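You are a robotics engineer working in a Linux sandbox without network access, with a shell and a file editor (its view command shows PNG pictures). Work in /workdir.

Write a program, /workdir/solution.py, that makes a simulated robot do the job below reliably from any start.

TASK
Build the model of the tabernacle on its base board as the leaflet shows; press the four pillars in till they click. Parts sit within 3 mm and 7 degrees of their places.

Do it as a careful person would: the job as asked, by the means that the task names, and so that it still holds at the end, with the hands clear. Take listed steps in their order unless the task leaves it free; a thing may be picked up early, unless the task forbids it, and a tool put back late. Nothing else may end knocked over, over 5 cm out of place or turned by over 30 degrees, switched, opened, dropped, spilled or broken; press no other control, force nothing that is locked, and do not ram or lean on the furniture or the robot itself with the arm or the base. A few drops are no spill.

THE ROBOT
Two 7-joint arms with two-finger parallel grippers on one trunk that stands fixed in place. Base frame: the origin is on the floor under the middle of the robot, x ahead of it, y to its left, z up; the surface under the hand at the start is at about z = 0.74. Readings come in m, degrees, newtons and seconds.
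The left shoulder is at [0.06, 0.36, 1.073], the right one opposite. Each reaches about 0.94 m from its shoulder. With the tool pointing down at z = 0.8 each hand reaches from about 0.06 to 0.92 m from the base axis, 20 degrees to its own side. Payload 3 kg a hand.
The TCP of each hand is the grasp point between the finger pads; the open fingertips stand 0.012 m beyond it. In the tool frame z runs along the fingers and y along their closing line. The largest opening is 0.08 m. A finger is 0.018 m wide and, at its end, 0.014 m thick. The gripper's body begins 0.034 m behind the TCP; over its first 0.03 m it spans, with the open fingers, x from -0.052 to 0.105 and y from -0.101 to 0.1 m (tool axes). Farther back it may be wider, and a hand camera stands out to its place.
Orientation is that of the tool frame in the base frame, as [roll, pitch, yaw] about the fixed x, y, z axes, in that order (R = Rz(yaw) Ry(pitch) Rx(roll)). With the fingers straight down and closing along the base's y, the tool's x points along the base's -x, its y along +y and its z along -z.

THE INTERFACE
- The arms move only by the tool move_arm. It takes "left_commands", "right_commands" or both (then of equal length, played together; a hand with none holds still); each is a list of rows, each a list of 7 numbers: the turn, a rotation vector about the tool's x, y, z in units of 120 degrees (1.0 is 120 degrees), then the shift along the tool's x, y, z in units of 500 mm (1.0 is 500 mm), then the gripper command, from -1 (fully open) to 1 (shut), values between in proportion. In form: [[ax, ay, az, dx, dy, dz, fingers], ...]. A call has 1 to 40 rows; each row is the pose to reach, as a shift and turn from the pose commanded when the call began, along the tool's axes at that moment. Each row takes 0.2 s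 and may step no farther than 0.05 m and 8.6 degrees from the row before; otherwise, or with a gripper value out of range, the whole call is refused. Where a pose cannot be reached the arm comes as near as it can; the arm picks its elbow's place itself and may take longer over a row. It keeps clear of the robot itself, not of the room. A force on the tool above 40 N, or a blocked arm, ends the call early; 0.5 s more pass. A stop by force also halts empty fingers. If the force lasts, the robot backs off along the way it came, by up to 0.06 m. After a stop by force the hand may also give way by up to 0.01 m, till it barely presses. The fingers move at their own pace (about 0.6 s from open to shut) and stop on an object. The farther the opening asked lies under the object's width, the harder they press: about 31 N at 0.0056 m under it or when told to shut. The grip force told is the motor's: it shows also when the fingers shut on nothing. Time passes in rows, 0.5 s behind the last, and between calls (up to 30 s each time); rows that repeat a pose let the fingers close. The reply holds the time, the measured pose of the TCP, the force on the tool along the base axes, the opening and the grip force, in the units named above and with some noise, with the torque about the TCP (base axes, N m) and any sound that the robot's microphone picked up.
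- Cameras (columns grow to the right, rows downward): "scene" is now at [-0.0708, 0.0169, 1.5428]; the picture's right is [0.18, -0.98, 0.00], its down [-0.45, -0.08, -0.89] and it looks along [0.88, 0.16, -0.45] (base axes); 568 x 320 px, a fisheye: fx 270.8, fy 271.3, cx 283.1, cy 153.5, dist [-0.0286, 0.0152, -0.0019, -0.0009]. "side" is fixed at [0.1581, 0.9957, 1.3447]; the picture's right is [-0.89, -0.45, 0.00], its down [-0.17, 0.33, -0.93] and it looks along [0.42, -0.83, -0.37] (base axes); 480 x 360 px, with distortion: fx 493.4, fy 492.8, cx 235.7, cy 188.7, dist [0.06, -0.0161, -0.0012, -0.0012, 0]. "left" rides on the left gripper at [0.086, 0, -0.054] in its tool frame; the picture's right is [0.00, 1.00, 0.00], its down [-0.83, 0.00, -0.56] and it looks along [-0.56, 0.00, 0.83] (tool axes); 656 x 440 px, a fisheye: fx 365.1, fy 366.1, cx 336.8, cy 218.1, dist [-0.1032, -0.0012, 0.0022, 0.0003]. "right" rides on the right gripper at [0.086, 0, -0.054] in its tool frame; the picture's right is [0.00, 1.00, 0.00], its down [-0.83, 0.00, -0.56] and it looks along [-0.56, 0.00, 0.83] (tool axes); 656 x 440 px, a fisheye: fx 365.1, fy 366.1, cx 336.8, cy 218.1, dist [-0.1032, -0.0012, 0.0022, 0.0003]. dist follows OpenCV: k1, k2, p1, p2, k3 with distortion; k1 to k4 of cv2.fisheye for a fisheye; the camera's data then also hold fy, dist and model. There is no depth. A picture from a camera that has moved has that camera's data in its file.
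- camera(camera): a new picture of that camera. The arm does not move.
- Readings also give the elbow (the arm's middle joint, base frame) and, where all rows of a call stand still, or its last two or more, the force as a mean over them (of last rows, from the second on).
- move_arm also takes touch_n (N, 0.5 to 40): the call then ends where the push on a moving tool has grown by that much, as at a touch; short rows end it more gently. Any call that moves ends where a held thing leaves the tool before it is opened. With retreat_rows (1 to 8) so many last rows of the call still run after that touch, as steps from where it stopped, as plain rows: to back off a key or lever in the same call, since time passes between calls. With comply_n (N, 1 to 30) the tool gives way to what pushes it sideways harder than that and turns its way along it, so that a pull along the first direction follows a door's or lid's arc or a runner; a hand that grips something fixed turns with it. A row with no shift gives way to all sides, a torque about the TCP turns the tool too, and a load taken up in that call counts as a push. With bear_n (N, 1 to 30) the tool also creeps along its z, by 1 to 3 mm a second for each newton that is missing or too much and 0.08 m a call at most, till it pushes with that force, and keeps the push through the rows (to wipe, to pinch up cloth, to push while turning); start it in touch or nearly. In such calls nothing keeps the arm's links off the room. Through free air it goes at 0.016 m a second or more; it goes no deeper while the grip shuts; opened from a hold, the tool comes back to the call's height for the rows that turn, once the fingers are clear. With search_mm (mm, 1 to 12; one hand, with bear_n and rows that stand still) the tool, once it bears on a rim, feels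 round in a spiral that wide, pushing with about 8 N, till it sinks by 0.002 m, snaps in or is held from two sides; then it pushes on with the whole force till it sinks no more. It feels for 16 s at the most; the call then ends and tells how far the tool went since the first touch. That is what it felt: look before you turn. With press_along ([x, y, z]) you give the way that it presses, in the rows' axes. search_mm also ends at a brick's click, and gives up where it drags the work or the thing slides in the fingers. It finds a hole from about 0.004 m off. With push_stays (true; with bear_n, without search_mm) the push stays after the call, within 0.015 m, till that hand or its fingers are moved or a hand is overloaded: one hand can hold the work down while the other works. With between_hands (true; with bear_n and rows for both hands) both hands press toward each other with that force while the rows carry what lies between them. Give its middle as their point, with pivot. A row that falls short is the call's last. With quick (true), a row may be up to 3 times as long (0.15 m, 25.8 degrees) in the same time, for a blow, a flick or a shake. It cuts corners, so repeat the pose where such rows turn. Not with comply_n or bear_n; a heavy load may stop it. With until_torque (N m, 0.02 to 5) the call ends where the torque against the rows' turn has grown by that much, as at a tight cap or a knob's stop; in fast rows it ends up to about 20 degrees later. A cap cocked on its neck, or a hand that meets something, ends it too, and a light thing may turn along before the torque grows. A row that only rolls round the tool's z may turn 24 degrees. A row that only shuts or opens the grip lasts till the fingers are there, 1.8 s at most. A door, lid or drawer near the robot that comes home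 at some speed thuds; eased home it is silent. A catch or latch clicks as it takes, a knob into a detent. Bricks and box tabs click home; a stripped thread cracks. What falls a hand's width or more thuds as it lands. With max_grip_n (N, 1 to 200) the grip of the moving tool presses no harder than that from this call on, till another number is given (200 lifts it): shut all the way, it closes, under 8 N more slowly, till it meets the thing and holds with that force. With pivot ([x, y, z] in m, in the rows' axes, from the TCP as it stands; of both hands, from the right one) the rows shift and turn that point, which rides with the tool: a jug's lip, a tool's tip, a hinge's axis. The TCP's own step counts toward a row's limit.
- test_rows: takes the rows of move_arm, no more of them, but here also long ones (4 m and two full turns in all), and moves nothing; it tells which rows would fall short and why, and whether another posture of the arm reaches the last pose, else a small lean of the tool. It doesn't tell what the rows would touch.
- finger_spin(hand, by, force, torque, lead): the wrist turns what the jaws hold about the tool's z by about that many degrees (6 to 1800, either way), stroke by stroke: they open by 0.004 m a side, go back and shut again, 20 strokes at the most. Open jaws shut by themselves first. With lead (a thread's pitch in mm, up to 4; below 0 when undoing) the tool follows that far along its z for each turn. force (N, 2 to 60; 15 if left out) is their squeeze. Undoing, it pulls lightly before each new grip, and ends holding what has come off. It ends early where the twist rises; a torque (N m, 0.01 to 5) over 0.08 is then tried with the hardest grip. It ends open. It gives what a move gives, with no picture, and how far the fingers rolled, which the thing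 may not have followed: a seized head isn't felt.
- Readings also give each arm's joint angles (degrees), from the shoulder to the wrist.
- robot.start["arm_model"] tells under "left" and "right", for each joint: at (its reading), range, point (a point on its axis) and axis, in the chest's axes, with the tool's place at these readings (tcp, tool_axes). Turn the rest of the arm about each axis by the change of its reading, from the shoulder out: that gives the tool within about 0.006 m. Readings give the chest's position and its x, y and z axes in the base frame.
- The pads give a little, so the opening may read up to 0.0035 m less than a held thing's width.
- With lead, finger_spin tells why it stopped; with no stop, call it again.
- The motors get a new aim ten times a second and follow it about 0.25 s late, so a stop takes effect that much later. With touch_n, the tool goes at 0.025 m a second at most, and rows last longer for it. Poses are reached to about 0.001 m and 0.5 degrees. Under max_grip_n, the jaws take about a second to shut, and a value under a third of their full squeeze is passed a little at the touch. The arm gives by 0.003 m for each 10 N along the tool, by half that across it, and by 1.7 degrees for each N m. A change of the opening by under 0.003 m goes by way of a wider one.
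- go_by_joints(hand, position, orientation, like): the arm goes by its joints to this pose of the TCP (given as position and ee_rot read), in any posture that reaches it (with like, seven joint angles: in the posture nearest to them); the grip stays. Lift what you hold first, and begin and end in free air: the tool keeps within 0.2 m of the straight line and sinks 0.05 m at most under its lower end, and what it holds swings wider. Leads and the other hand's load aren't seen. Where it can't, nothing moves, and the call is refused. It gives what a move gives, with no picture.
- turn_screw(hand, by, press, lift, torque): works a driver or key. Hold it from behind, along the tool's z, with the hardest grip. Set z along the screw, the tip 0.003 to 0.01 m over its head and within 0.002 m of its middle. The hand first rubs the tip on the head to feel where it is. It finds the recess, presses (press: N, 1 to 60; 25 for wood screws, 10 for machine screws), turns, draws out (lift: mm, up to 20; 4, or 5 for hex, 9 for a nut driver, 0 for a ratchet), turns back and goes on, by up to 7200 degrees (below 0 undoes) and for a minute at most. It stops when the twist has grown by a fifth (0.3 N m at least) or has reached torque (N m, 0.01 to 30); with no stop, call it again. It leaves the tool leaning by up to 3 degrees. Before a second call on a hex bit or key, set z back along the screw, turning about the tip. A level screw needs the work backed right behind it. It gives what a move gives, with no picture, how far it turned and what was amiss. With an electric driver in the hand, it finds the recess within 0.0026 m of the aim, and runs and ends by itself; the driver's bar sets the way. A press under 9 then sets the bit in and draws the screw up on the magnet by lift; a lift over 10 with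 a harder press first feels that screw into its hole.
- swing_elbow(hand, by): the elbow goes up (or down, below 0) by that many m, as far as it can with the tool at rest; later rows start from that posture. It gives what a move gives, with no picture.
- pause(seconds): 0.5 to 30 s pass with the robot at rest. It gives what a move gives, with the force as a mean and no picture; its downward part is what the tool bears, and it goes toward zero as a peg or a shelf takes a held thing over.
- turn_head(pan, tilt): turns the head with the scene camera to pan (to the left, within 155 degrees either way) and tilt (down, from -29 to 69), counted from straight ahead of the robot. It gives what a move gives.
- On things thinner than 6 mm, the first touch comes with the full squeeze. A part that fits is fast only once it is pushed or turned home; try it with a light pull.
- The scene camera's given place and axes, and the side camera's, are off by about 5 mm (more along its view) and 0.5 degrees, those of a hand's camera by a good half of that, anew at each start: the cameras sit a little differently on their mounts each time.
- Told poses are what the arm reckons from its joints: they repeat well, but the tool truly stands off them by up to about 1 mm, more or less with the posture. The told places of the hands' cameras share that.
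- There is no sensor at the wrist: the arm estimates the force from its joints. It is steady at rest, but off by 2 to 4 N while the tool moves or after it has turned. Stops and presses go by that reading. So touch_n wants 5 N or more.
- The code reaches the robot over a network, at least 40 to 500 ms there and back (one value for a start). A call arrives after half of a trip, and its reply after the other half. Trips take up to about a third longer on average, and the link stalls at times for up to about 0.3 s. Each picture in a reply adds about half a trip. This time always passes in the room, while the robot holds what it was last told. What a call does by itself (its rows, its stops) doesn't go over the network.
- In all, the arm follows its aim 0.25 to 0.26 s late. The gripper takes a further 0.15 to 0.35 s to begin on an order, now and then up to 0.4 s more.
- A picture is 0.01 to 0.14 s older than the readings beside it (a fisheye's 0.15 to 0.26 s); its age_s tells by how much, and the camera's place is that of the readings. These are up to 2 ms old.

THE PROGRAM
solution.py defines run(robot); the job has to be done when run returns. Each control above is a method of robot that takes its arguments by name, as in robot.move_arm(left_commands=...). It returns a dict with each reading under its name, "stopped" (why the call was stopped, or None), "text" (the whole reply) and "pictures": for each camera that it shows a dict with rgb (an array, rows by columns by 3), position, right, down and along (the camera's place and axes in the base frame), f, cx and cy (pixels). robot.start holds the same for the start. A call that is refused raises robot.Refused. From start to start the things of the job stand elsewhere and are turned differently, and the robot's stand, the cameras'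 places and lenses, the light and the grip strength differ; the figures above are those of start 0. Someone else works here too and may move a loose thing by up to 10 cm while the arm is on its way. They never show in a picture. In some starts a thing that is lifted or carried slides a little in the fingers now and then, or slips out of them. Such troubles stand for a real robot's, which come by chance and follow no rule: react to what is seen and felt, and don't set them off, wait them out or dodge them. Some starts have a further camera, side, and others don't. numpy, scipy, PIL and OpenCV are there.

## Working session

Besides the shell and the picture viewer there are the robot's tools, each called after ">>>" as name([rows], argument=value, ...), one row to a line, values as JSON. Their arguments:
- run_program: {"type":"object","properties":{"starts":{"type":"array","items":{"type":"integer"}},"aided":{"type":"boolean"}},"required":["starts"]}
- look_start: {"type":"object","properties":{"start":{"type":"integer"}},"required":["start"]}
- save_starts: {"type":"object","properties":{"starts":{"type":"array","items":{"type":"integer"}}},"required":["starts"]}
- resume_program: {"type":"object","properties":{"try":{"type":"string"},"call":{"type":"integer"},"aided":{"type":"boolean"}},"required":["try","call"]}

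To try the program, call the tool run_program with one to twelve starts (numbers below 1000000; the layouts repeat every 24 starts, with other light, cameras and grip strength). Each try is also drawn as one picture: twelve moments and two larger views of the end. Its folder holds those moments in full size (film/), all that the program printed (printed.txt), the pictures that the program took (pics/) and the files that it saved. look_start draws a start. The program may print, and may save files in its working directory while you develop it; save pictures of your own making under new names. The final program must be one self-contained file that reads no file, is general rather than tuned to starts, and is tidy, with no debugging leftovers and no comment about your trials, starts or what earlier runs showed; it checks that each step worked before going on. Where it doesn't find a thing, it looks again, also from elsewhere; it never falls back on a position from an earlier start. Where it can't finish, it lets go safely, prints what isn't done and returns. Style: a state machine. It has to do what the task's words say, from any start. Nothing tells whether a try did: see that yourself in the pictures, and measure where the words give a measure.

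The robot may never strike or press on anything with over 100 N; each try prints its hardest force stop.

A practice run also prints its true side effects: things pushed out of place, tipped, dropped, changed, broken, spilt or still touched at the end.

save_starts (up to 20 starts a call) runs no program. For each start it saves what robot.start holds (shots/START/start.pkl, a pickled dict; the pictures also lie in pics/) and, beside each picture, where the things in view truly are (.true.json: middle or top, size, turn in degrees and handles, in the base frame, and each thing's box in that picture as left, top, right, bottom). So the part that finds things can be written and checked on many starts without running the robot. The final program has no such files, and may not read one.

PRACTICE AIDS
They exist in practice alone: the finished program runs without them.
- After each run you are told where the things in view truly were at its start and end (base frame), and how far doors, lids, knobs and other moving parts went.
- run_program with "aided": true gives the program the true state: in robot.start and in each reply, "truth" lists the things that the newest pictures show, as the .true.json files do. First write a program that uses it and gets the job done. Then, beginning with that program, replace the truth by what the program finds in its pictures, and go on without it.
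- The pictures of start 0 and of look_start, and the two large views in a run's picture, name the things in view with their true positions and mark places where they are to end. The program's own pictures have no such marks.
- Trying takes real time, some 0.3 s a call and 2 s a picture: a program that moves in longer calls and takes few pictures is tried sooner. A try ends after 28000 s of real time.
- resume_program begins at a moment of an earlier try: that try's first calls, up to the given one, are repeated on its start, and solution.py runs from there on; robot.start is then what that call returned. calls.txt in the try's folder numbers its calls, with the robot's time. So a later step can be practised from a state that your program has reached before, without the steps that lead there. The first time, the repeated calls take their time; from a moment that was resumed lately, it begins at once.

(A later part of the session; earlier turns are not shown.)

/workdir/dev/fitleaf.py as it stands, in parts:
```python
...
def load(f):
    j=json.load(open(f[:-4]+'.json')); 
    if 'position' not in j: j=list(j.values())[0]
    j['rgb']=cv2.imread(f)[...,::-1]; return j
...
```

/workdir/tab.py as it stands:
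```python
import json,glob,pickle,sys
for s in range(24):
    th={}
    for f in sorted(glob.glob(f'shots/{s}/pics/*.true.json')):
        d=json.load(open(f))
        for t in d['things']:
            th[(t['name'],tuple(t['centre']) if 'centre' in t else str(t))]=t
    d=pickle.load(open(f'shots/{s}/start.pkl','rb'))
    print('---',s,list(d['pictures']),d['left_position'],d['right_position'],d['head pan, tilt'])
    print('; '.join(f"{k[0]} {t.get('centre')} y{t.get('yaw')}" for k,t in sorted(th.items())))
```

```bash
cd /workdir && cat dev/show.py dev/maps.py && python tab.py | head -60 && python dev/show.py runs/012_start48/shots.pkl "[0,1,2,3,11,12,13]" 3 0.8; python -c "
import pickle
S=pickle.load(open('runs/012_start48/shots.pkl','rb'))
print([(i,s['tag'],s['side']) for i,s in enumerate(S)])
for t in S[0]['truth']: print(t)
"
```

```text
import sys; sys.path.insert(0,'dev')
from lib import *
S=pickle.load(open(sys.argv[1],'rb')); idx=eval(sys.argv[2]); cols=int(sys.argv[3]); sc=float(sys.argv[4])
crop=eval(sys.argv[5]) if len(sys.argv)>5 else (0,0,656,440)
ims=[]
for i in idx:
    im=np.clip(S[i]['pic']['rgb']*1.25,0,255).astype(np.uint8)[crop[1]:crop[3],crop[0]:crop[2],::-1]
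    im=cv2.resize(im,None,fx=sc,fy=sc,interpolation=cv2.INTER_CUBIC if sc>1 else cv2.INTER_AREA)
    cv2.putText(im,'%d %s'%(i,S[i]['tag']),(3,14),0,0.5,(0,255,255)); ims.append(im)
cv2.imwrite('v/a.png',tile(ims,cols))
import sys; sys.path.insert(0,'dev')
from sheet import *
def plan(pic,z,x0,x1,y0,y1,res):
    xs=np.arange(x1,x0,-res); ys=np.arange(y1,y0,-res)
    Y,X=np.meshgrid(ys,xs)
    uv=proj(pic,np.c_[X.ravel(),Y.ravel(),np.full(X.size,z)]).astype(np.float32).reshape(X.shape+(2,))
    return cv2.remap(pic['rgb'],uv[...,0],uv[...,1],cv2.INTER_CUBIC)
if __name__=='__main__':
    ims=[]
    for s in [0,1,5,15,19,23]:
        d=pickle.load(open(f'shots/{s}/start.pkl','rb'))
        im=plan(d['pictures']['right'],0.74,0.4,1.2,-0.8,0.4,0.0015)[...,::-1].copy()
        for x in np.arange(0.4,1.2,0.1): 
            v=int((1.2-x)/0.0015); cv2.line(im,(0,v),(799,v),(0,255,0),1); cv2.putText(im,'%.1f'%x,(2,v-2),0,0.4,(255,255,255))
        for y in np.arange(-0.8,0.4,0.1): 
            u=int((0.4-y)/0.0015); cv2.line(im,(u,0),(u,600),(0,255,0),1); cv2.putText(im,'%.1f'%y,(u+2,12),0,0.4,(255,255,255))
        ims.append(im)
    cv2.imwrite('v/a.png',np.vstack([np.hstack(ims[i:i+2]) for i in range(0,len(ims),2)]))
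--- 0 ['scene', 'right', 'left', 'side'] [0.6426, 0.1935, 1.0131] [0.5406, -0.3132, 1.0514] [10.3, 27.0]
bronze altar [0.63, -0.169, 0.757] y-167.0; end wall panel [0.771, 0.156, 0.783] y-91.0; fire grate [0.842, -0.477, 0.754] y120.0; incense altar [0.599, -0.239, 0.757] y27.0; laver basin [0.763, -0.443, 0.749] y-139.0; laver foot [0.928, 0.254, 0.753] y10.0; long wall panel [0.736, 0.156, 0.783] y-91.0; long wall panel [0.841, 0.154, 0.783] y-91.0; model ark [0.616, 0.153, 0.752] y39.0; model base board [0.755, -0.108, 0.755] y-90.0; purple veil panel [0.876, 0.154, 0.78] y-91.0; seven-branched lampstand [0.576, -0.084, 0.764] y-27.0; short wall panel [0.701, 0.157, 0.783] y-91.0; short wall panel [0.806, 0.155, 0.783] y-91.0; showbread table [0.639, -0.458, 0.756] y73.0; winged ark lid [0.691, -0.37, 0.753] y150.0
--- 1 ['scene', 'right', 'left', 'side'] [0.4295, 0.5595, 1.0642] [0.559, -0.4117, 1.0005] [7.8, 46.9]
bronze altar [0.742, -0.488, 0.757] y162.0; end wall panel [0.738, 0.125, 0.783] y-98.0; fire grate [0.769, -0.41, 0.754] y-142.0; incense altar [0.624, -0.089, 0.757] y-25.0; laver basin [0.573, -0.538, 0.749] y21.0; laver foot [0.607, 0.053, 0.753] y-48.0; long wall panel [0.703, 0.129, 0.783] y-98.0; long wall panel [0.807, 0.115, 0.783] y-98.0; model ark [0.623, -0.406, 0.752] y69.0; model base board [0.755, -0.158, 0.755] y-90.0; purple veil panel [0.842, 0.111, 0.78] y-98.0; seven-branched lampstand [0.559, -0.164, 0.764] y136.0; short wall panel [0.668, 0.134, 0.783] y-98.0; short wall panel [0.772, 0.12, 0.783] y-98.0; showbread table [0.816, -0.473, 0.756] y0.0; winged ark lid [0.629, -0.221, 0.753] y68.0
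--- 2 ['scene', 'right', 'left', 'side'] [0.5542, 0.0375, 1.0026] [0.5536, -0.3603, 1.0496] [11.0, 53.5]
bronze altar [0.796, -0.472, 0.757] y134.0; end wall panel [0.731, 0.081, 0.783] y-83.0; fire grate [0.676, -0.532, 0.754] y-80.0; incense altar [0.669, -0.306, 0.757] y-87.0; laver basin [0.805, -0.58, 0.749] y-13.0; laver foot [0.625, -0.012, 0.753] y116.0; long wall panel [0.697, 0.077, 0.783] y-83.0; long wall panel [0.801, 0.089, 0.783] y-83.0; model ark [0.621, -0.156, 0.752] y151.0; model base board [0.798, -0.198, 0.755] y-89.0; purple veil panel [0.836, 0.093, 0.78] y-83.0; seven-branched lampstand [0.682, -0.037, 0.764] y55.0; short wall panel [0.662, 0.073, 0.783] y-83.0; short wall panel [0.766, 0.085, 0.783] y-83.0; showbread table [0.627, -0.258, 0.756] y-177.0; winged ark lid [0.657, -0.102, 0.753] y94.0
--- 3 ['scene', 'right', 'left', 'side'] [0.5824, 0.1524, 0.9931] [0.6174, -0.2925, 1.0209] [-21.5, 39.7]
bronze altar [0.785, -0.36, 0.757] y-65.0; end wall panel [0.749, 0.193, 0.783] y-90.0; fire grate [0.743, -0.436, 0.754] y-19.0; incense altar [0.664, 0.026, 0.757] y160.0; laver basin [0.679, -0.484, 0.749] y-1.0; laver foot [0.664, -0.114, 0.753] y-74.0; long wall panel [0.714, 0.193, 0.783] y-90.0; long wall panel [0.819, 0.194, 0.783] y-90.0; model ark [0.62, 0.137, 0.752] y15.0; model base board [0.796, -0.106, 0.755] y-92.0; purple veil panel [0.854, 0.194, 0.78] y-90.0; seven-branched lampstand [0.639, -0.189, 0.764] y26.0; short wall panel [0.679, 0.193, 0.783] y-90.0; short wall panel [0.784, 0.193, 0.783] y-90.0; showbread table [0.647, -0.06, 0.756] y-85.0; winged ark lid [0.837, -0.418, 0.753] y-101.0
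--- 4 ['scene', 'right', 'left', 'side'] [0.6589, 0.1036, 1.0572] [0.5271, -0.3728, 1.0653] [-14.2, 31.1]
bronze altar [0.804, -0.385, 0.757] y-13.0; end wall panel [0.677, 0.138, 0.783] y-93.0; fire grate [0.79, -0.523, 0.754] y-98.0; incense altar [0.611, -0.163, 0.757] y75.0; laver basin [0.842, -0.535, 0.749] y-110.0; laver foot [0.545, 0.126, 0.753] y84.0; long wall panel [0.642, 0.14, 0.783] y-93.0; long wall panel [0.747, 0.134, 0.783] y-93.0; model ark [0.623, -0.259, 0.752] y168.0; model base board [0.756, -0.157, 0.755] y-87.0; purple veil panel [0.782, 0.132, 0.78] y-93.0; seven-branched lampstand [0.705, -0.427, 0.764] y-96.0; short wall panel [0.607, 0.142, 0.783] y-93.0; short wall panel [0.712, 0.136, 0.783] y-93.0; showbread table [0.628, -0.008, 0.756] y56.0; winged ark lid [0.603, -0.118, 0.753] y15.0
--- 5 ['scene', 'right', 'left', 'side'] [0.4804, 0.0696, 1.0264] [0.5169, -0.419, 1.0178] [-12.9, 50.0]
bronze altar [0.777, -0.459, 0.757] y78.0; end wall panel [0.638, 0.069, 0.783] y-93.0; fire grate [0.583, -0.603, 0.754] y-104.0; incense altar [0.625, -0.296, 0.757] y81.0; laver basin [0.842, -0.564, 0.749] y161.0; laver foot [0.668, 0.147, 0.753] y-50.0; long wall panel [0.603, 0.071, 0.783] y-93.0; long wall panel [0.708, 0.065, 0.783] y-93.0; model ark [0.603, -0.189, 0.752] y-154.0; model base board [0.755, -0.211, 0.755] y-93.0; purple veil panel [0.743, 0.063, 0.78] y-93.0; seven-branched lampstand [0.627, -0.372, 0.764] y-156.0; short wall panel [0.568, 0.073, 0.783] y-93.0; short wall panel [0.673, 0.067, 0.783] y-93.0; showbread table [0.631, -0.119, 0.756] y-108.0; winged ark lid [0.74, -0.521, 0.753] y118.0
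--- 6 ['scene', 'right', 'left', 'side'] [0.5682, 0.1605, 1.0511] [0.4924, -0.3138, 0.9966] [-20.7, 57.8]
bronze altar [0.711, -0.351, 0.757] y82.0; end wall panel [0.716, 0.161, 0.783] y-83.0; fire grate [0.562, -0.198, 0.754] y-165.0; incense altar [0.644, -0.245, 0.757] y-139.0; laver basin [0.93, -0.441, 0.749] y121.0; laver foot [0.578, -0.032, 0.753] y-114.0; long wall panel [0.681, 0.157, 0.783] y-83.0; long wall panel [0.785, 0.17, 0.783] y-83.0; model ark [0.573, 0.118, 0.752] y168.0; model base board [0.751, -0.101, 0.755] y-89.0; purple veil panel [0.82, 0.174, 0.78] y-83.0; seven-branched lampstand [0.805, -0.372, 0.764] y52.0; short wall panel [0.647, 0.153, 0.783] y-83.0; short wall panel [0.751, 0.165, 0.783] y-83.0; showbread table [0.631, -0.097, 0.756] y54.0; winged ark lid [0.629, -0.492, 0.753] y132.0
--- 7 ['scene', 'right', 'left', 'side'] [0.4409, 0.5372, 1.0576] [0.5453, -0.4343, 1.0726] [-5.8, 47.6]
bronze altar [0.793, -0.568, 0.757] y81.0; end wall panel [0.708, 0.081, 0.783] y-84.0; fire grate [0.607, -0.483, 0.754] y-94.0; incense altar [0.612, -0.426, 0.757] y-148.0; laver basin [0.704, -0.587, 0.749] y-4.0; laver foot [0.703, -0.003, 0.753] y87.0; long wall panel [0.673, 0.077, 0.783] y-84.0; long wall panel [0.778, 0.088, 0.783] y-84.0; model ark [0.616, -0.199, 0.752] y67.0; model base board [0.755, -0.208, 0.755] y-90.0; purple veil panel [0.812, 0.092, 0.78] y-84.0; seven-branched lampstand [0.588, -0.029, 0.764] y44.0; short wall panel [0.638, 0.073, 0.783] y-84.0; short wall panel [0.743, 0.084, 0.783] y-84.0; showbread table [0.59, -0.347, 0.756] y127.0; winged ark lid [0.785, -0.426, 0.753] y18.0
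--- 8 ['scene', 'right', 'left', 'side'] [0.4828, 0.0451, 1.0303] [0.4717, -0.38, 1.0494] [-16.4, 53.4]
bronze altar [0.665, -0.515, 0.757] y31.0; end wall panel [0.661, 0.108, 0.783] y-94.0; fire grate [0.779, -0.475, 0.754] y116.0; incense altar [0.625, -0.093, 0.757] y14.0; laver basin [0.771, -0.398, 0.749] y54.0; laver foot [0.645, -0.137, 0.753] y84.0; long wall panel [0.626, 0.11, 0.783] y-94.0; long wall panel [0.73, 0.103, 0.783] y-94.0; model ark [0.618, -0.196, 0.752] y2.0; model base board [0.755, -0.158, 0.755] y-90.0; purple veil panel [0.765, 0.101, 0.78] y-94.0; seven-branched lampstand [0.568, -0.406, 0.764] y-84.0; short wall panel [0.591, 0.113, 0.783] y-94.0; short wall panel [0.696, 0.106, 0.783] y-94.0; showbread table [0.833, -0.457, 0.756] y-179.0; winged ark lid [0.89, -0.457, 0.753] y-1.0
--- 9 ['scene', 'right', 'left', 'side'] [0.4191, 0.5775, 1.0749] [0.4866, -0.379, 1.0717] [-7.1, 42.2]
bronze altar [0.668, -0.528, 0.757] y-75.0; end wall panel [0.765, 0.113, 0.783] y-90.0; fire grate [0.849, -0.526, 0.754] y15.0; incense altar [0.621, -0.153, 0.757] y145.0; laver basin [0.743, -0.519, 0.749] y-151.0; laver foot [0.57, 0.102, 0.753] y154.0; long wall panel [0.73, 0.113, 0.783] y-90.0; long wall panel [0.835, 0.114, 0.783] y-90.0; model ark [0.607, -0.094, 0.752] y133.0; model base board [0.755, -0.158, 0.755] y-90.0; purple veil panel [0.87, 0.114, 0.78] y-90.0; seven-branched lampstand [0.714, -0.443, 0.764] y-43.0; short wall panel [0.695, 0.112, 0.783] y-90.0; short wall panel [0.8, 0.113, 0.783] y-90.0; showbread table [0.604, -0.027, 0.756] y52.0; winged ark lid [0.766, -0.406, 0.753] y40.0
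--- 10 ['scene', 'right', 'left', 'side'] [0.4322, 0.5542, 1.0126] [0.4695, -0.3905, 1.0215] [-10.2, 43.4]
bronze altar [0.817, -0.478, 0.757] y92.0; end wall panel [0.74, 0.117, 0.783] y-99.0; fire grate [0.726, -0.529, 0.754] y-160.0; incense altar [0.593, 0.143, 0.757] y122.0; laver basin [0.836, -0.55, 0.749] y-78.0; laver foot [0.568, -0.172, 0.753] y-56.0; long wall panel [0.706, 0.122, 0.783] y-99.0; long wall panel [0.809, 0.105, 0.783] y-99.0; model ark [0.582, -0.102, 0.752] y170.0; model base board [0.732, -0.178, 0.755] y-91.0; purple veil panel [0.844, 0.099, 0.78] y-99.0; seven-branched lampstand [0.576, -0.247, 0.764] y-159.0; short wall panel [0.671, 0.128, 0.783] y-99.0; short wall panel [0.775, 0.111, 0.783] y-99.0; showbread table [0.773, -0.421, 0.756] y47.0; winged ark lid [0.592, -0.299, 0.753] y-156.0
--- 11 ['scene', 'right', 'left', 'side'] [0.5339, 0.0882, 0.9845] [0.507, -0.3192, 1.0788] [-24.7, 45.1]
bronze altar [0.801, -0.454, 0.757] y-65.0; end wall panel [0.699, 0.186, 0.783] y-90.0; fire grate [0.595, -0.161, 0.754] y50.0; incense altar [0.597, -0.263, 0.757] y143.0; laver basin [0.878, -0.461, 0.749] y-15.0; laver foot [0.563, 0.207, 0.753] y-90.0; long wall panel [0.664, 0.186, 0.783] y-90.0; long wall panel [0.769, 0.186, 0.783] y-90.0; model ark [0.597, 0.063, 0.752] y-138.0; model base board [0.734, -0.116, 0.755] y-92.0; purple veil panel [0.804, 0.186, 0.78] y-90.0; seven-branched lampstand [0.58, -0.072, 0.764] y157.0; short wall panel [0.629, 0.185, 0.783] y-90.0; short wall panel [0.734, 0.186, 0.783] y-90.0; showbread table [0.753, -0.371, 0.756] y61.0; winged ark lid [0.702, -0.462, 0.753] y64.0
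--- 12 ['scene', 'right', 'left', 'side'] [0.6498, 0.2065, 1.0131] [0.4629, -0.25, 1.0405] [-14.4, 40.9]
bronze altar [0.587, -0.203, 0.757] y141.0; end wall panel [0.719, 0.142, 0.783] y-84.0; fire grate [0.619, -0.401, 0.754] y71.0; incense altar [0.559, -0.097, 0.757] y55.0; laver basin [0.815, -0.473, 0.749] y166.0; laver foot [0.584, 0.222, 0.753] y20.0; long wall panel [0.684, 0.139, 0.783] y-84.0; long wall panel [0.789, 0.15, 0.783] y-84.0; model ark [0.568, 0.087, 0.752] y-70.0; model base board [0.744, -0.128, 0.755] y-85.0; purple veil panel [0.823, 0.153, 0.78] y-84.0; seven-branched lampstand [0.835, -0.405, 0.764] y169.0; short wall panel [0.649, 0.135, 0.783] y-84.0; short wall panel [0.754, 0.146, 0.783] y-84.0; showbread table [0.545, -0.029, 0.756] y8.0; winged ark lid [0.766, -0.421, 0.753] y134.0
--- 13 ['scene', 'right', 'left', 'side'] [0.4283, 0.5612, 1.0272] [0.4824, -0.4101, 1.0199] [-12.5, 30.9]
bronze altar [0.567, -0.262, 0.757] y132.0; end wall panel [0.715, 0.129, 0.783] y-81.0; fire grate [0.884, -0.45, 0.754] y-90.0; incense altar [0.618, -0.094, 0.757] y118.0; laver basin [0.785, -0.409, 0.749] y147.0; laver foot [0.585, -0.055, 0.753] y47.0; long wall panel [0.68, 0.123, 0.783] y-81.0; long wall panel [0.784, 0.14, 0.783] y-81.0; model ark [0.622, -0.179, 0.752] y9.0; model base board [0.753, -0.152, 0.755] y-93.0; purple veil panel [0.818, 0.146, 0.78] y-81.0; seven-branched lampstand [0.691, -0.37, 0.764] y-178.0; short wall panel [0.646, 0.117, 0.783] y-81.0; short wall panel [0.749, 0.134, 0.783] y-81.0; showbread table [0.671, -0.54, 0.756] y165.0; winged ark lid [0.574, -0.173, 0.753] y37.0
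--- 14 ['scene', 'right', 'left', 'side'] [0.4272, 0.5637, 1.0672] [0.4449, -0.2966, 1.0783] [6.2, 50.0]
bronze altar [0.877, -0.499, 0.757] y-77.0; end wall panel [0.757, 0.139, 0.783] y-94.0; fire grate [0.568, -0.343, 0.754] y-80.0; incense altar [0.615, -0.276, 0.757] y-86.0; laver basin [0.567, -0.464, 0.749] y-109.0; laver foot [0.645, -0.086, 0.753] y47.0; long wall panel [0.723, 0.142, 0.783] y-94.0; long wall panel [0.827, 0.134, 0.783] y-94.0; model ark [0.596, 0.055, 0.752] y78.0; model base board [0.756, -0.161, 0.755] y-90.0; purple veil panel [0.862, 0.131, 0.78] y-94.0; seven-branched lampstand [0.747, -0.391, 0.764] y-42.0; short wall panel [0.688, 0.144, 0.783] y-94.0; short wall panel [0.792, 0.137, 0.783] y-94.0; showbread table [0.549, -0.28, 0.756] y139.0; winged ark lid [0.689, -0.389, 0.753] y162.0
--- 15 ['scene', 'right', 'left', 'side'] [0.6516, 0.032, 0.99] [0.4888, -0.4085, 1.0554] [-33.5, 31.8]
bronze altar [0.597, -0.457, 0.757] y104.0; end wall panel [0.67, 0.105, 0.783] y-93.0; fire grate [0.628, -0.191, 0.754] y-53.0; incense altar [0.584, -0.277, 0.757] y-140.0; laver basin [0.632, -0.298, 0.749] y-100.0; laver foot [0.643, 0.001, 0.753] y175.0; long wall panel [0.635, 0.107, 0.783] y-93.0; long wall panel [0.74, 0.102, 0.783] y-93.0; model ark [0.612, -0.133, 0.752] y93.0; model base board [0.76, -0.167, 0.755] y-90.0; purple veil panel [0.775, 0.1, 0.78] y-93.0; seven-branched lampstand [0.55, -0.116, 0.764] y50.0; short wall panel [0.6, 0.108, 0.783] y-93.0; short wall panel [0.705, 0.103, 0.783] y-93.0; showbread table [0.576, -0.35, 0.756] y100.0; winged ark lid [0.564, -0.229, 0.753] y142.0
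--- 16 ['scene', 'right', 'left', 'side'] [0.5811, 0.032, 1.0786] [0.4324, -0.3506, 1.0012] [-19.7, 46.1]
bronze altar [0.753, -0.489, 0.757] y-117.0; end wall panel [0.636, 0.094, 0.783] y-90.0; fire grate [0.555, -0.333, 0.754] y-115.0; incense altar [0.577, -0.259, 0.757] y-32.0; laver basin [0.904, -0.476, 0.749] y160.0; laver foot [0.834, 0.175, 0.753] y-131.0; long wall panel [0.601, 0.094, 0.783] y-90.0; long wall panel [0.706, 0.093, 0.783] y-90.0; model ark [0.595, -0.022, 0.752] y149.0; model base board [0.747, -0.178, 0.755] y-86.0; purple veil panel [0.741, 0.093, 0.78] y-90.0; seven-branched lampstand [0.594, -0.128, 0.764] y129.0; short wall panel [0.566, 0.094, 0.783] y-90.0; short wall panel [0.671, 0.093, 0.783] y-90.0; showbread table [0.627, -0.209, 0.756] y-108.0; winged ark lid [0.812, -0.477, 0.753] y138.0
--- 17 ['scene', 'right', 'left', 'side'] [0.6438, 0.1677, 1.03] [0.52, -0.4197, 1.0829] [-28.8, 55.6]
bronze altar [0.598, -0.213, 0.757] y-8.0; end wall panel [0.763, 0.133, 0.783] y-87.0; fire grate [0.693, -0.454, 0.754] y16.0; incense altar [0.569, -0.323, 0.757] y93.0; laver basin [0.757, -0.415, 0.749] y-25.0; laver foot [0.586, 0.011, 0.753] y113.0; long wall panel [0.728, 0.131, 0.783] y-87.0; long wall panel [0.833, 0.136, 0.783] y-87.0; model ark [0.594, -0.044, 0.752] y2.0; model base board [0.725, -0.156, 0.755] y-87.0; purple veil panel [0.868, 0.138, 0.78] y-87.0; seven-branched lampstand [0.57, -0.514, 0.764] y-163.0; short wall panel [0.693, 0.129, 0.783] y-87.0; short wall panel [0.798, 0.135, 0.783] y-87.0; showbread table [0.792, -0.512, 0.756] y143.0; winged ark lid [0.812, -0.4, 0.753] y-85.0
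--- 18 ['scene', 'right', 'left', 'side'] [0.4093, 0.0375, 1.0656] [0.4667, -0.3954, 0.9986] [-20.1, 26.0]
bronze altar [0.759, -0.536, 0.757] y170.0; end wall panel [0.633, 0.122, 0.783] y-87.0; fire grate [0.77, -0.482, 0.754] y-167.0; incense altar [0.603, -0.288, 0.757] y179.0; laver basin [0.825, -0.44, 0.749] y-139.0; laver foot [0.634, 0.207, 0.753] y68.0; long wall panel [0.598, 0.12, 0.783] y-87.0; long wall panel [0.703, 0.125, 0.783] y-87.0; model ark [0.597, -0.081, 0.752] y-48.0; model base board [0.744, -0.148, 0.755] y-90.0; purple veil panel [0.738, 0.127, 0.78] y-87.0; seven-branched lampstand [0.76, -0.394, 0.764] y-92.0; short wall panel [0.563, 0.119, 0.783] y-87.0; short wall panel [0.668, 0.124, 0.783] y-87.0; showbread table [0.568, -0.33, 0.756] y-99.0; winged ark lid [0.628, -0.529, 0.753] y-81.0
--- 19 ['scene', 'right', 'left', 'side'] [0.6272, 0.1368, 1.0684] [0.4673, -0.2994, 1.0033] [7.9, 23.8]
bronze altar [0.916, -0.474, 0.757] y36.0; end wall panel [0.655, 0.13, 0.783] y-83.0; fire grate [0.588, -0.552, 0.754] y-3.0; incense altar [0.633, -0.105, 0.757] y-39.0; laver basin [0.772, -0.469, 0.749] y179.0; laver foot [0.861, 0.121, 0.753] y79.0; long wall panel [0.62, 0.126, 0.783] y-83.0; long wall panel [0.724, 0.139, 0.783] y-83.0; model ark [0.572, -0.246, 0.752] y92.0; model base board [0.756, -0.161, 0.755] y-88.0; purple veil panel [0.759, 0.143, 0.78] y-83.0; seven-branched lampstand [0.813, -0.406, 0.764] y13.0; short wall panel [0.586, 0.122, 0.783] y-83.0; short wall panel [0.69, 0.135, 0.783] y-83.0; showbread table [0.618, -0.059, 0.756] y57.0; winged ark lid [0.578, -0.366, 0.753] y-163.0
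--- 20 ['scene', 'right', 'left', 'side'] [0.4814, 0.0608, 0.9985] [0.488, -0.4834, 0.9929] [-19.7, 30.0]
bronze altar [0.848, -0.534, 0.757] y-66.0; end wall panel [0.655, 0.13, 0.783] y-81.0; fire grate [0.786, -0.503, 0.754] y-143.0; incense altar [0.621, -0.24, 0.757] y75.0; laver basin [0.768, -0.428, 0.749] y-65.0; laver foot [0.566, -0.248, 0.753] y-119.0; long wall panel [0.621, 0.125, 0.783] y-81.0; long wall panel [0.724, 0.14, 0.783] y-81.0; model ark [0.594, -0.105, 0.752] y-75.0; model base board [0.731, -0.144, 0.755] y-91.0; purple veil panel [0.759, 0.145, 0.78] y-81.0; seven-branched lampstand [0.631, -0.394, 0.764] y-80.0; short wall panel [0.586, 0.119, 0.783] y-81.0; short wall panel [0.69, 0.135, 0.783] y-81.0; showbread table [0.573, -0.554, 0.756] y-6.0; winged ark lid [0.832, -0.428, 0.753] y109.0
--- 21 ['scene', 'right', 'left', 'side'] [0.5832, 0.2042, 1.0464] [0.5024, -0.2905, 1.0263] [-1.2, 37.8]
bronze altar [0.624, -0.192, 0.757] y-163.0; end wall panel [0.704, 0.118, 0.783] y-96.0; fire grate [0.889, -0.481, 0.754] y179.0; incense altar [0.647, -0.113, 0.757] y80.0; laver basin [0.613, -0.522, 0.749] y-132.0; laver foot [0.624, -0.024, 0.753] y-97.0; long wall panel [0.67, 0.121, 0.783] y-96.0; long wall panel [0.774, 0.11, 0.783] y-96.0; model ark [0.629, -0.315, 0.752] y137.0; model base board [0.759, -0.167, 0.755] y-91.0; purple veil panel [0.809, 0.107, 0.78] y-96.0; seven-branched lampstand [0.799, -0.488, 0.764] y-135.0; short wall panel [0.635, 0.125, 0.783] y-96.0; short wall panel [0.739, 0.114, 0.783] y-96.0; showbread table [0.583, -0.071, 0.756] y-62.0; winged ark lid [0.682, -0.452, 0.753] y-155.0
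--- 22 ['scene', 'right', 'left', 'side'] [0.4822, 0.0536, 0.9825] [0.4955, -0.4868, 1.0697] [-0.2, 40.3]
bronze altar [0.71, -0.477, 0.757] y6.0; end wall panel [0.678, 0.115, 0.783] y-80.0; fire grate [0.586, -0.186, 0.754] y47.0; incense altar [0.618, -0.004, 0.757] y34.0; laver basin [0.694, -0.414, 0.749] y-13.0; laver foot [0.557, 0.021, 0.753] y159.0; long wall panel [0.643, 0.109, 0.783] y-80.0; long wall panel [0.747, 0.127, 0.783] y-80.0; model ark [0.591, -0.134, 0.752] y101.0; model base board [0.738, -0.17, 0.755] y-90.0; purple veil panel [0.781, 0.133, 0.78] y-80.0; seven-branched lampstand [0.587, -0.062, 0.764] y-90.0; short wall panel [0.609, 0.104, 0.783] y-80.0; short wall panel [0.712, 0.121, 0.783] y-80.0; showbread table [0.576, -0.51, 0.756] y168.0; winged ark lid [0.652, -0.528, 0.753] y-37.0
--- 23 ['scene', 'right', 'left', 'side'] [0.5575, 0.0392, 1.0803] [0.4787, -0.3885, 1.0522] [0.4, 39.0]
bronze altar [0.649, -0.3, 0.757] y43.0; end wall panel [0.731, 0.13, 0.783] y-97.0; fire grate [0.869, -0.408, 0.754] y120.0; incense altar [0.637, -0.002, 0.757] y153.0; laver basin [0.799, -0.542, 0.749] y-151.0; laver foot [0.61, 0.047, 0.753] y-178.0; long wall panel [0.697, 0.134, 0.783] y-97.0; long wall panel [0.801, 0.122, 0.783] y-97.0; model ark [0.618, -0.195, 0.752] y-20.0; model base board [0.806, -0.18, 0.755] y-89.0; purple veil panel [0.836, 0.117, 0.78] y-97.0; seven-branched lampstand [0.734, -0.504, 0.764] y157.0; short wall panel [0.662, 0.139, 0.783] y-97.0; short wall panel [0.766, 0.126, 0.783] y-97.0; showbread table [0.771, -0.425, 0.756] y-58.0; winged ark lid [0.861, -0.5, 0.753] y-13.0
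[(0, 'survey', 'right'), (1, 'survey', 'right'), (2, 'survey', 'right'), (3, 'survey', 'right'), (4, 'cal', 'right'), (5, 'cal', 'right'), (6, 'cal', 'right'), (7, 'cal', 'right'), (8, 'cal', 'right'), (9, 'cal', 'right'), (10, 'survey', 'left'), (11, 'survey', 'left'), (12, 'survey', 'left'), (13, 'cal', 'left'), (14, 'cal', 'left'), (15, 'cal', 'left'), (16, 'cal', 'left'), (17, 'cal', 'left')]
{'name': 'model base board', 'centre': [0.755, -0.108, 0.755], 'size': [0.364, 0.15, 0.03], 'yaw': -90.0, 'tilt': 0, 'foot_top_z': [0.74, 0.77]}
{'name': 'model ark', 'centre': [0.616, 0.153, 0.752], 'size': [0.024, 0.054, 0.025], 'yaw': 39.0, 'tilt': 0, 'foot_top_z': [0.74, 0.765]}
{'name': 'winged ark lid', 'centre': [0.691, -0.37, 0.753], 'size': [0.018, 0.03, 0.026], 'yaw': 150.0, 'tilt': 0, 'foot_top_z': [0.74, 0.766]}
{'name': 'incense altar', 'centre': [0.599, -0.239, 0.757], 'size': [0.016, 0.016, 0.035], 'yaw': 27.0, 'tilt': 0, 'foot_top_z': [0.74, 0.775]}
{'name': 'showbread table', 'centre': [0.639, -0.458, 0.756], 'size': [0.03, 0.018, 0.031], 'yaw': 73.0, 'tilt': 0, 'foot_top_z': [0.74, 0.771]}
{'name': 'seven-branched lampstand', 'centre': [0.576, -0.084, 0.764], 'size': [0.039, 0.014, 0.049], 'yaw': -27.0, 'tilt': 0, 'foot_top_z': [0.74, 0.789]}
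{'name': 'laver foot', 'centre': [0.928, 0.254, 0.753], 'size': [0.018, 0.018, 0.026], 'yaw': 10.0, 'tilt': 0, 'foot_top_z': [0.74, 0.766]}
{'name': 'laver basin', 'centre': [0.763, -0.443, 0.749], 'size': [0.032, 0.032, 0.018], 'yaw': -139.0, 'tilt': 0, 'foot_top_z': [0.74, 0.757]}
{'name': 'bronze altar', 'centre': [0.63, -0.169, 0.757], 'size': [0.04, 0.04, 0.034], 'yaw': -167.0, 'tilt': 0, 'foot_top_z': [0.74, 0.774]}
{'name': 'fire grate', 'centre': [0.842, -0.477, 0.754], 'size': [0.028, 0.028, 0.028], 'yaw': 120.0, 'tilt': 0, 'foot_top_z': [0.74, 0.768]}
{'name': 'end wall panel', 'centre': [0.771, 0.156, 0.783], 'size': [0.076, 0.005, 0.076], 'yaw': -91.0, 'tilt': 0, 'foot_top_z': [0.745, 0.82]}
{'name': 'short wall panel', 'centre': [0.701, 0.157, 0.783], 'size': [0.056, 0.005, 0.076], 'yaw': -91.0, 'tilt': 0, 'foot_top_z': [0.745, 0.82]}
{'name': 'short wall panel', 'centre': [0.806, 0.155, 0.783], 'size': [0.056, 0.005, 0.076], 'yaw': -91.0, 'tilt': 0, 'foot_top_z': [0.745, 0.82]}
{'name': 'long wall panel', 'centre': [0.736, 0.156, 0.783], 'size': [0.108, 0.005, 0.076], 'yaw': -91.0, 'tilt': 0, 'foot_top_z': [0.745, 0.82]}
{'name': 'long wall panel', 'centre': [0.841, 0.154, 0.783], 'size': [0.108, 0.005, 0.076], 'yaw': -91.0, 'tilt': 0, 'foot_top_z': [0.745, 0.82]}
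{'name': 'purple veil panel', 'centre': [0.876, 0.154, 0.78], 'size': [0.112, 0.014, 0.071], 'yaw': -91.0, 'tilt': 0, 'foot_top_z': [0.745, 0.816]}
```

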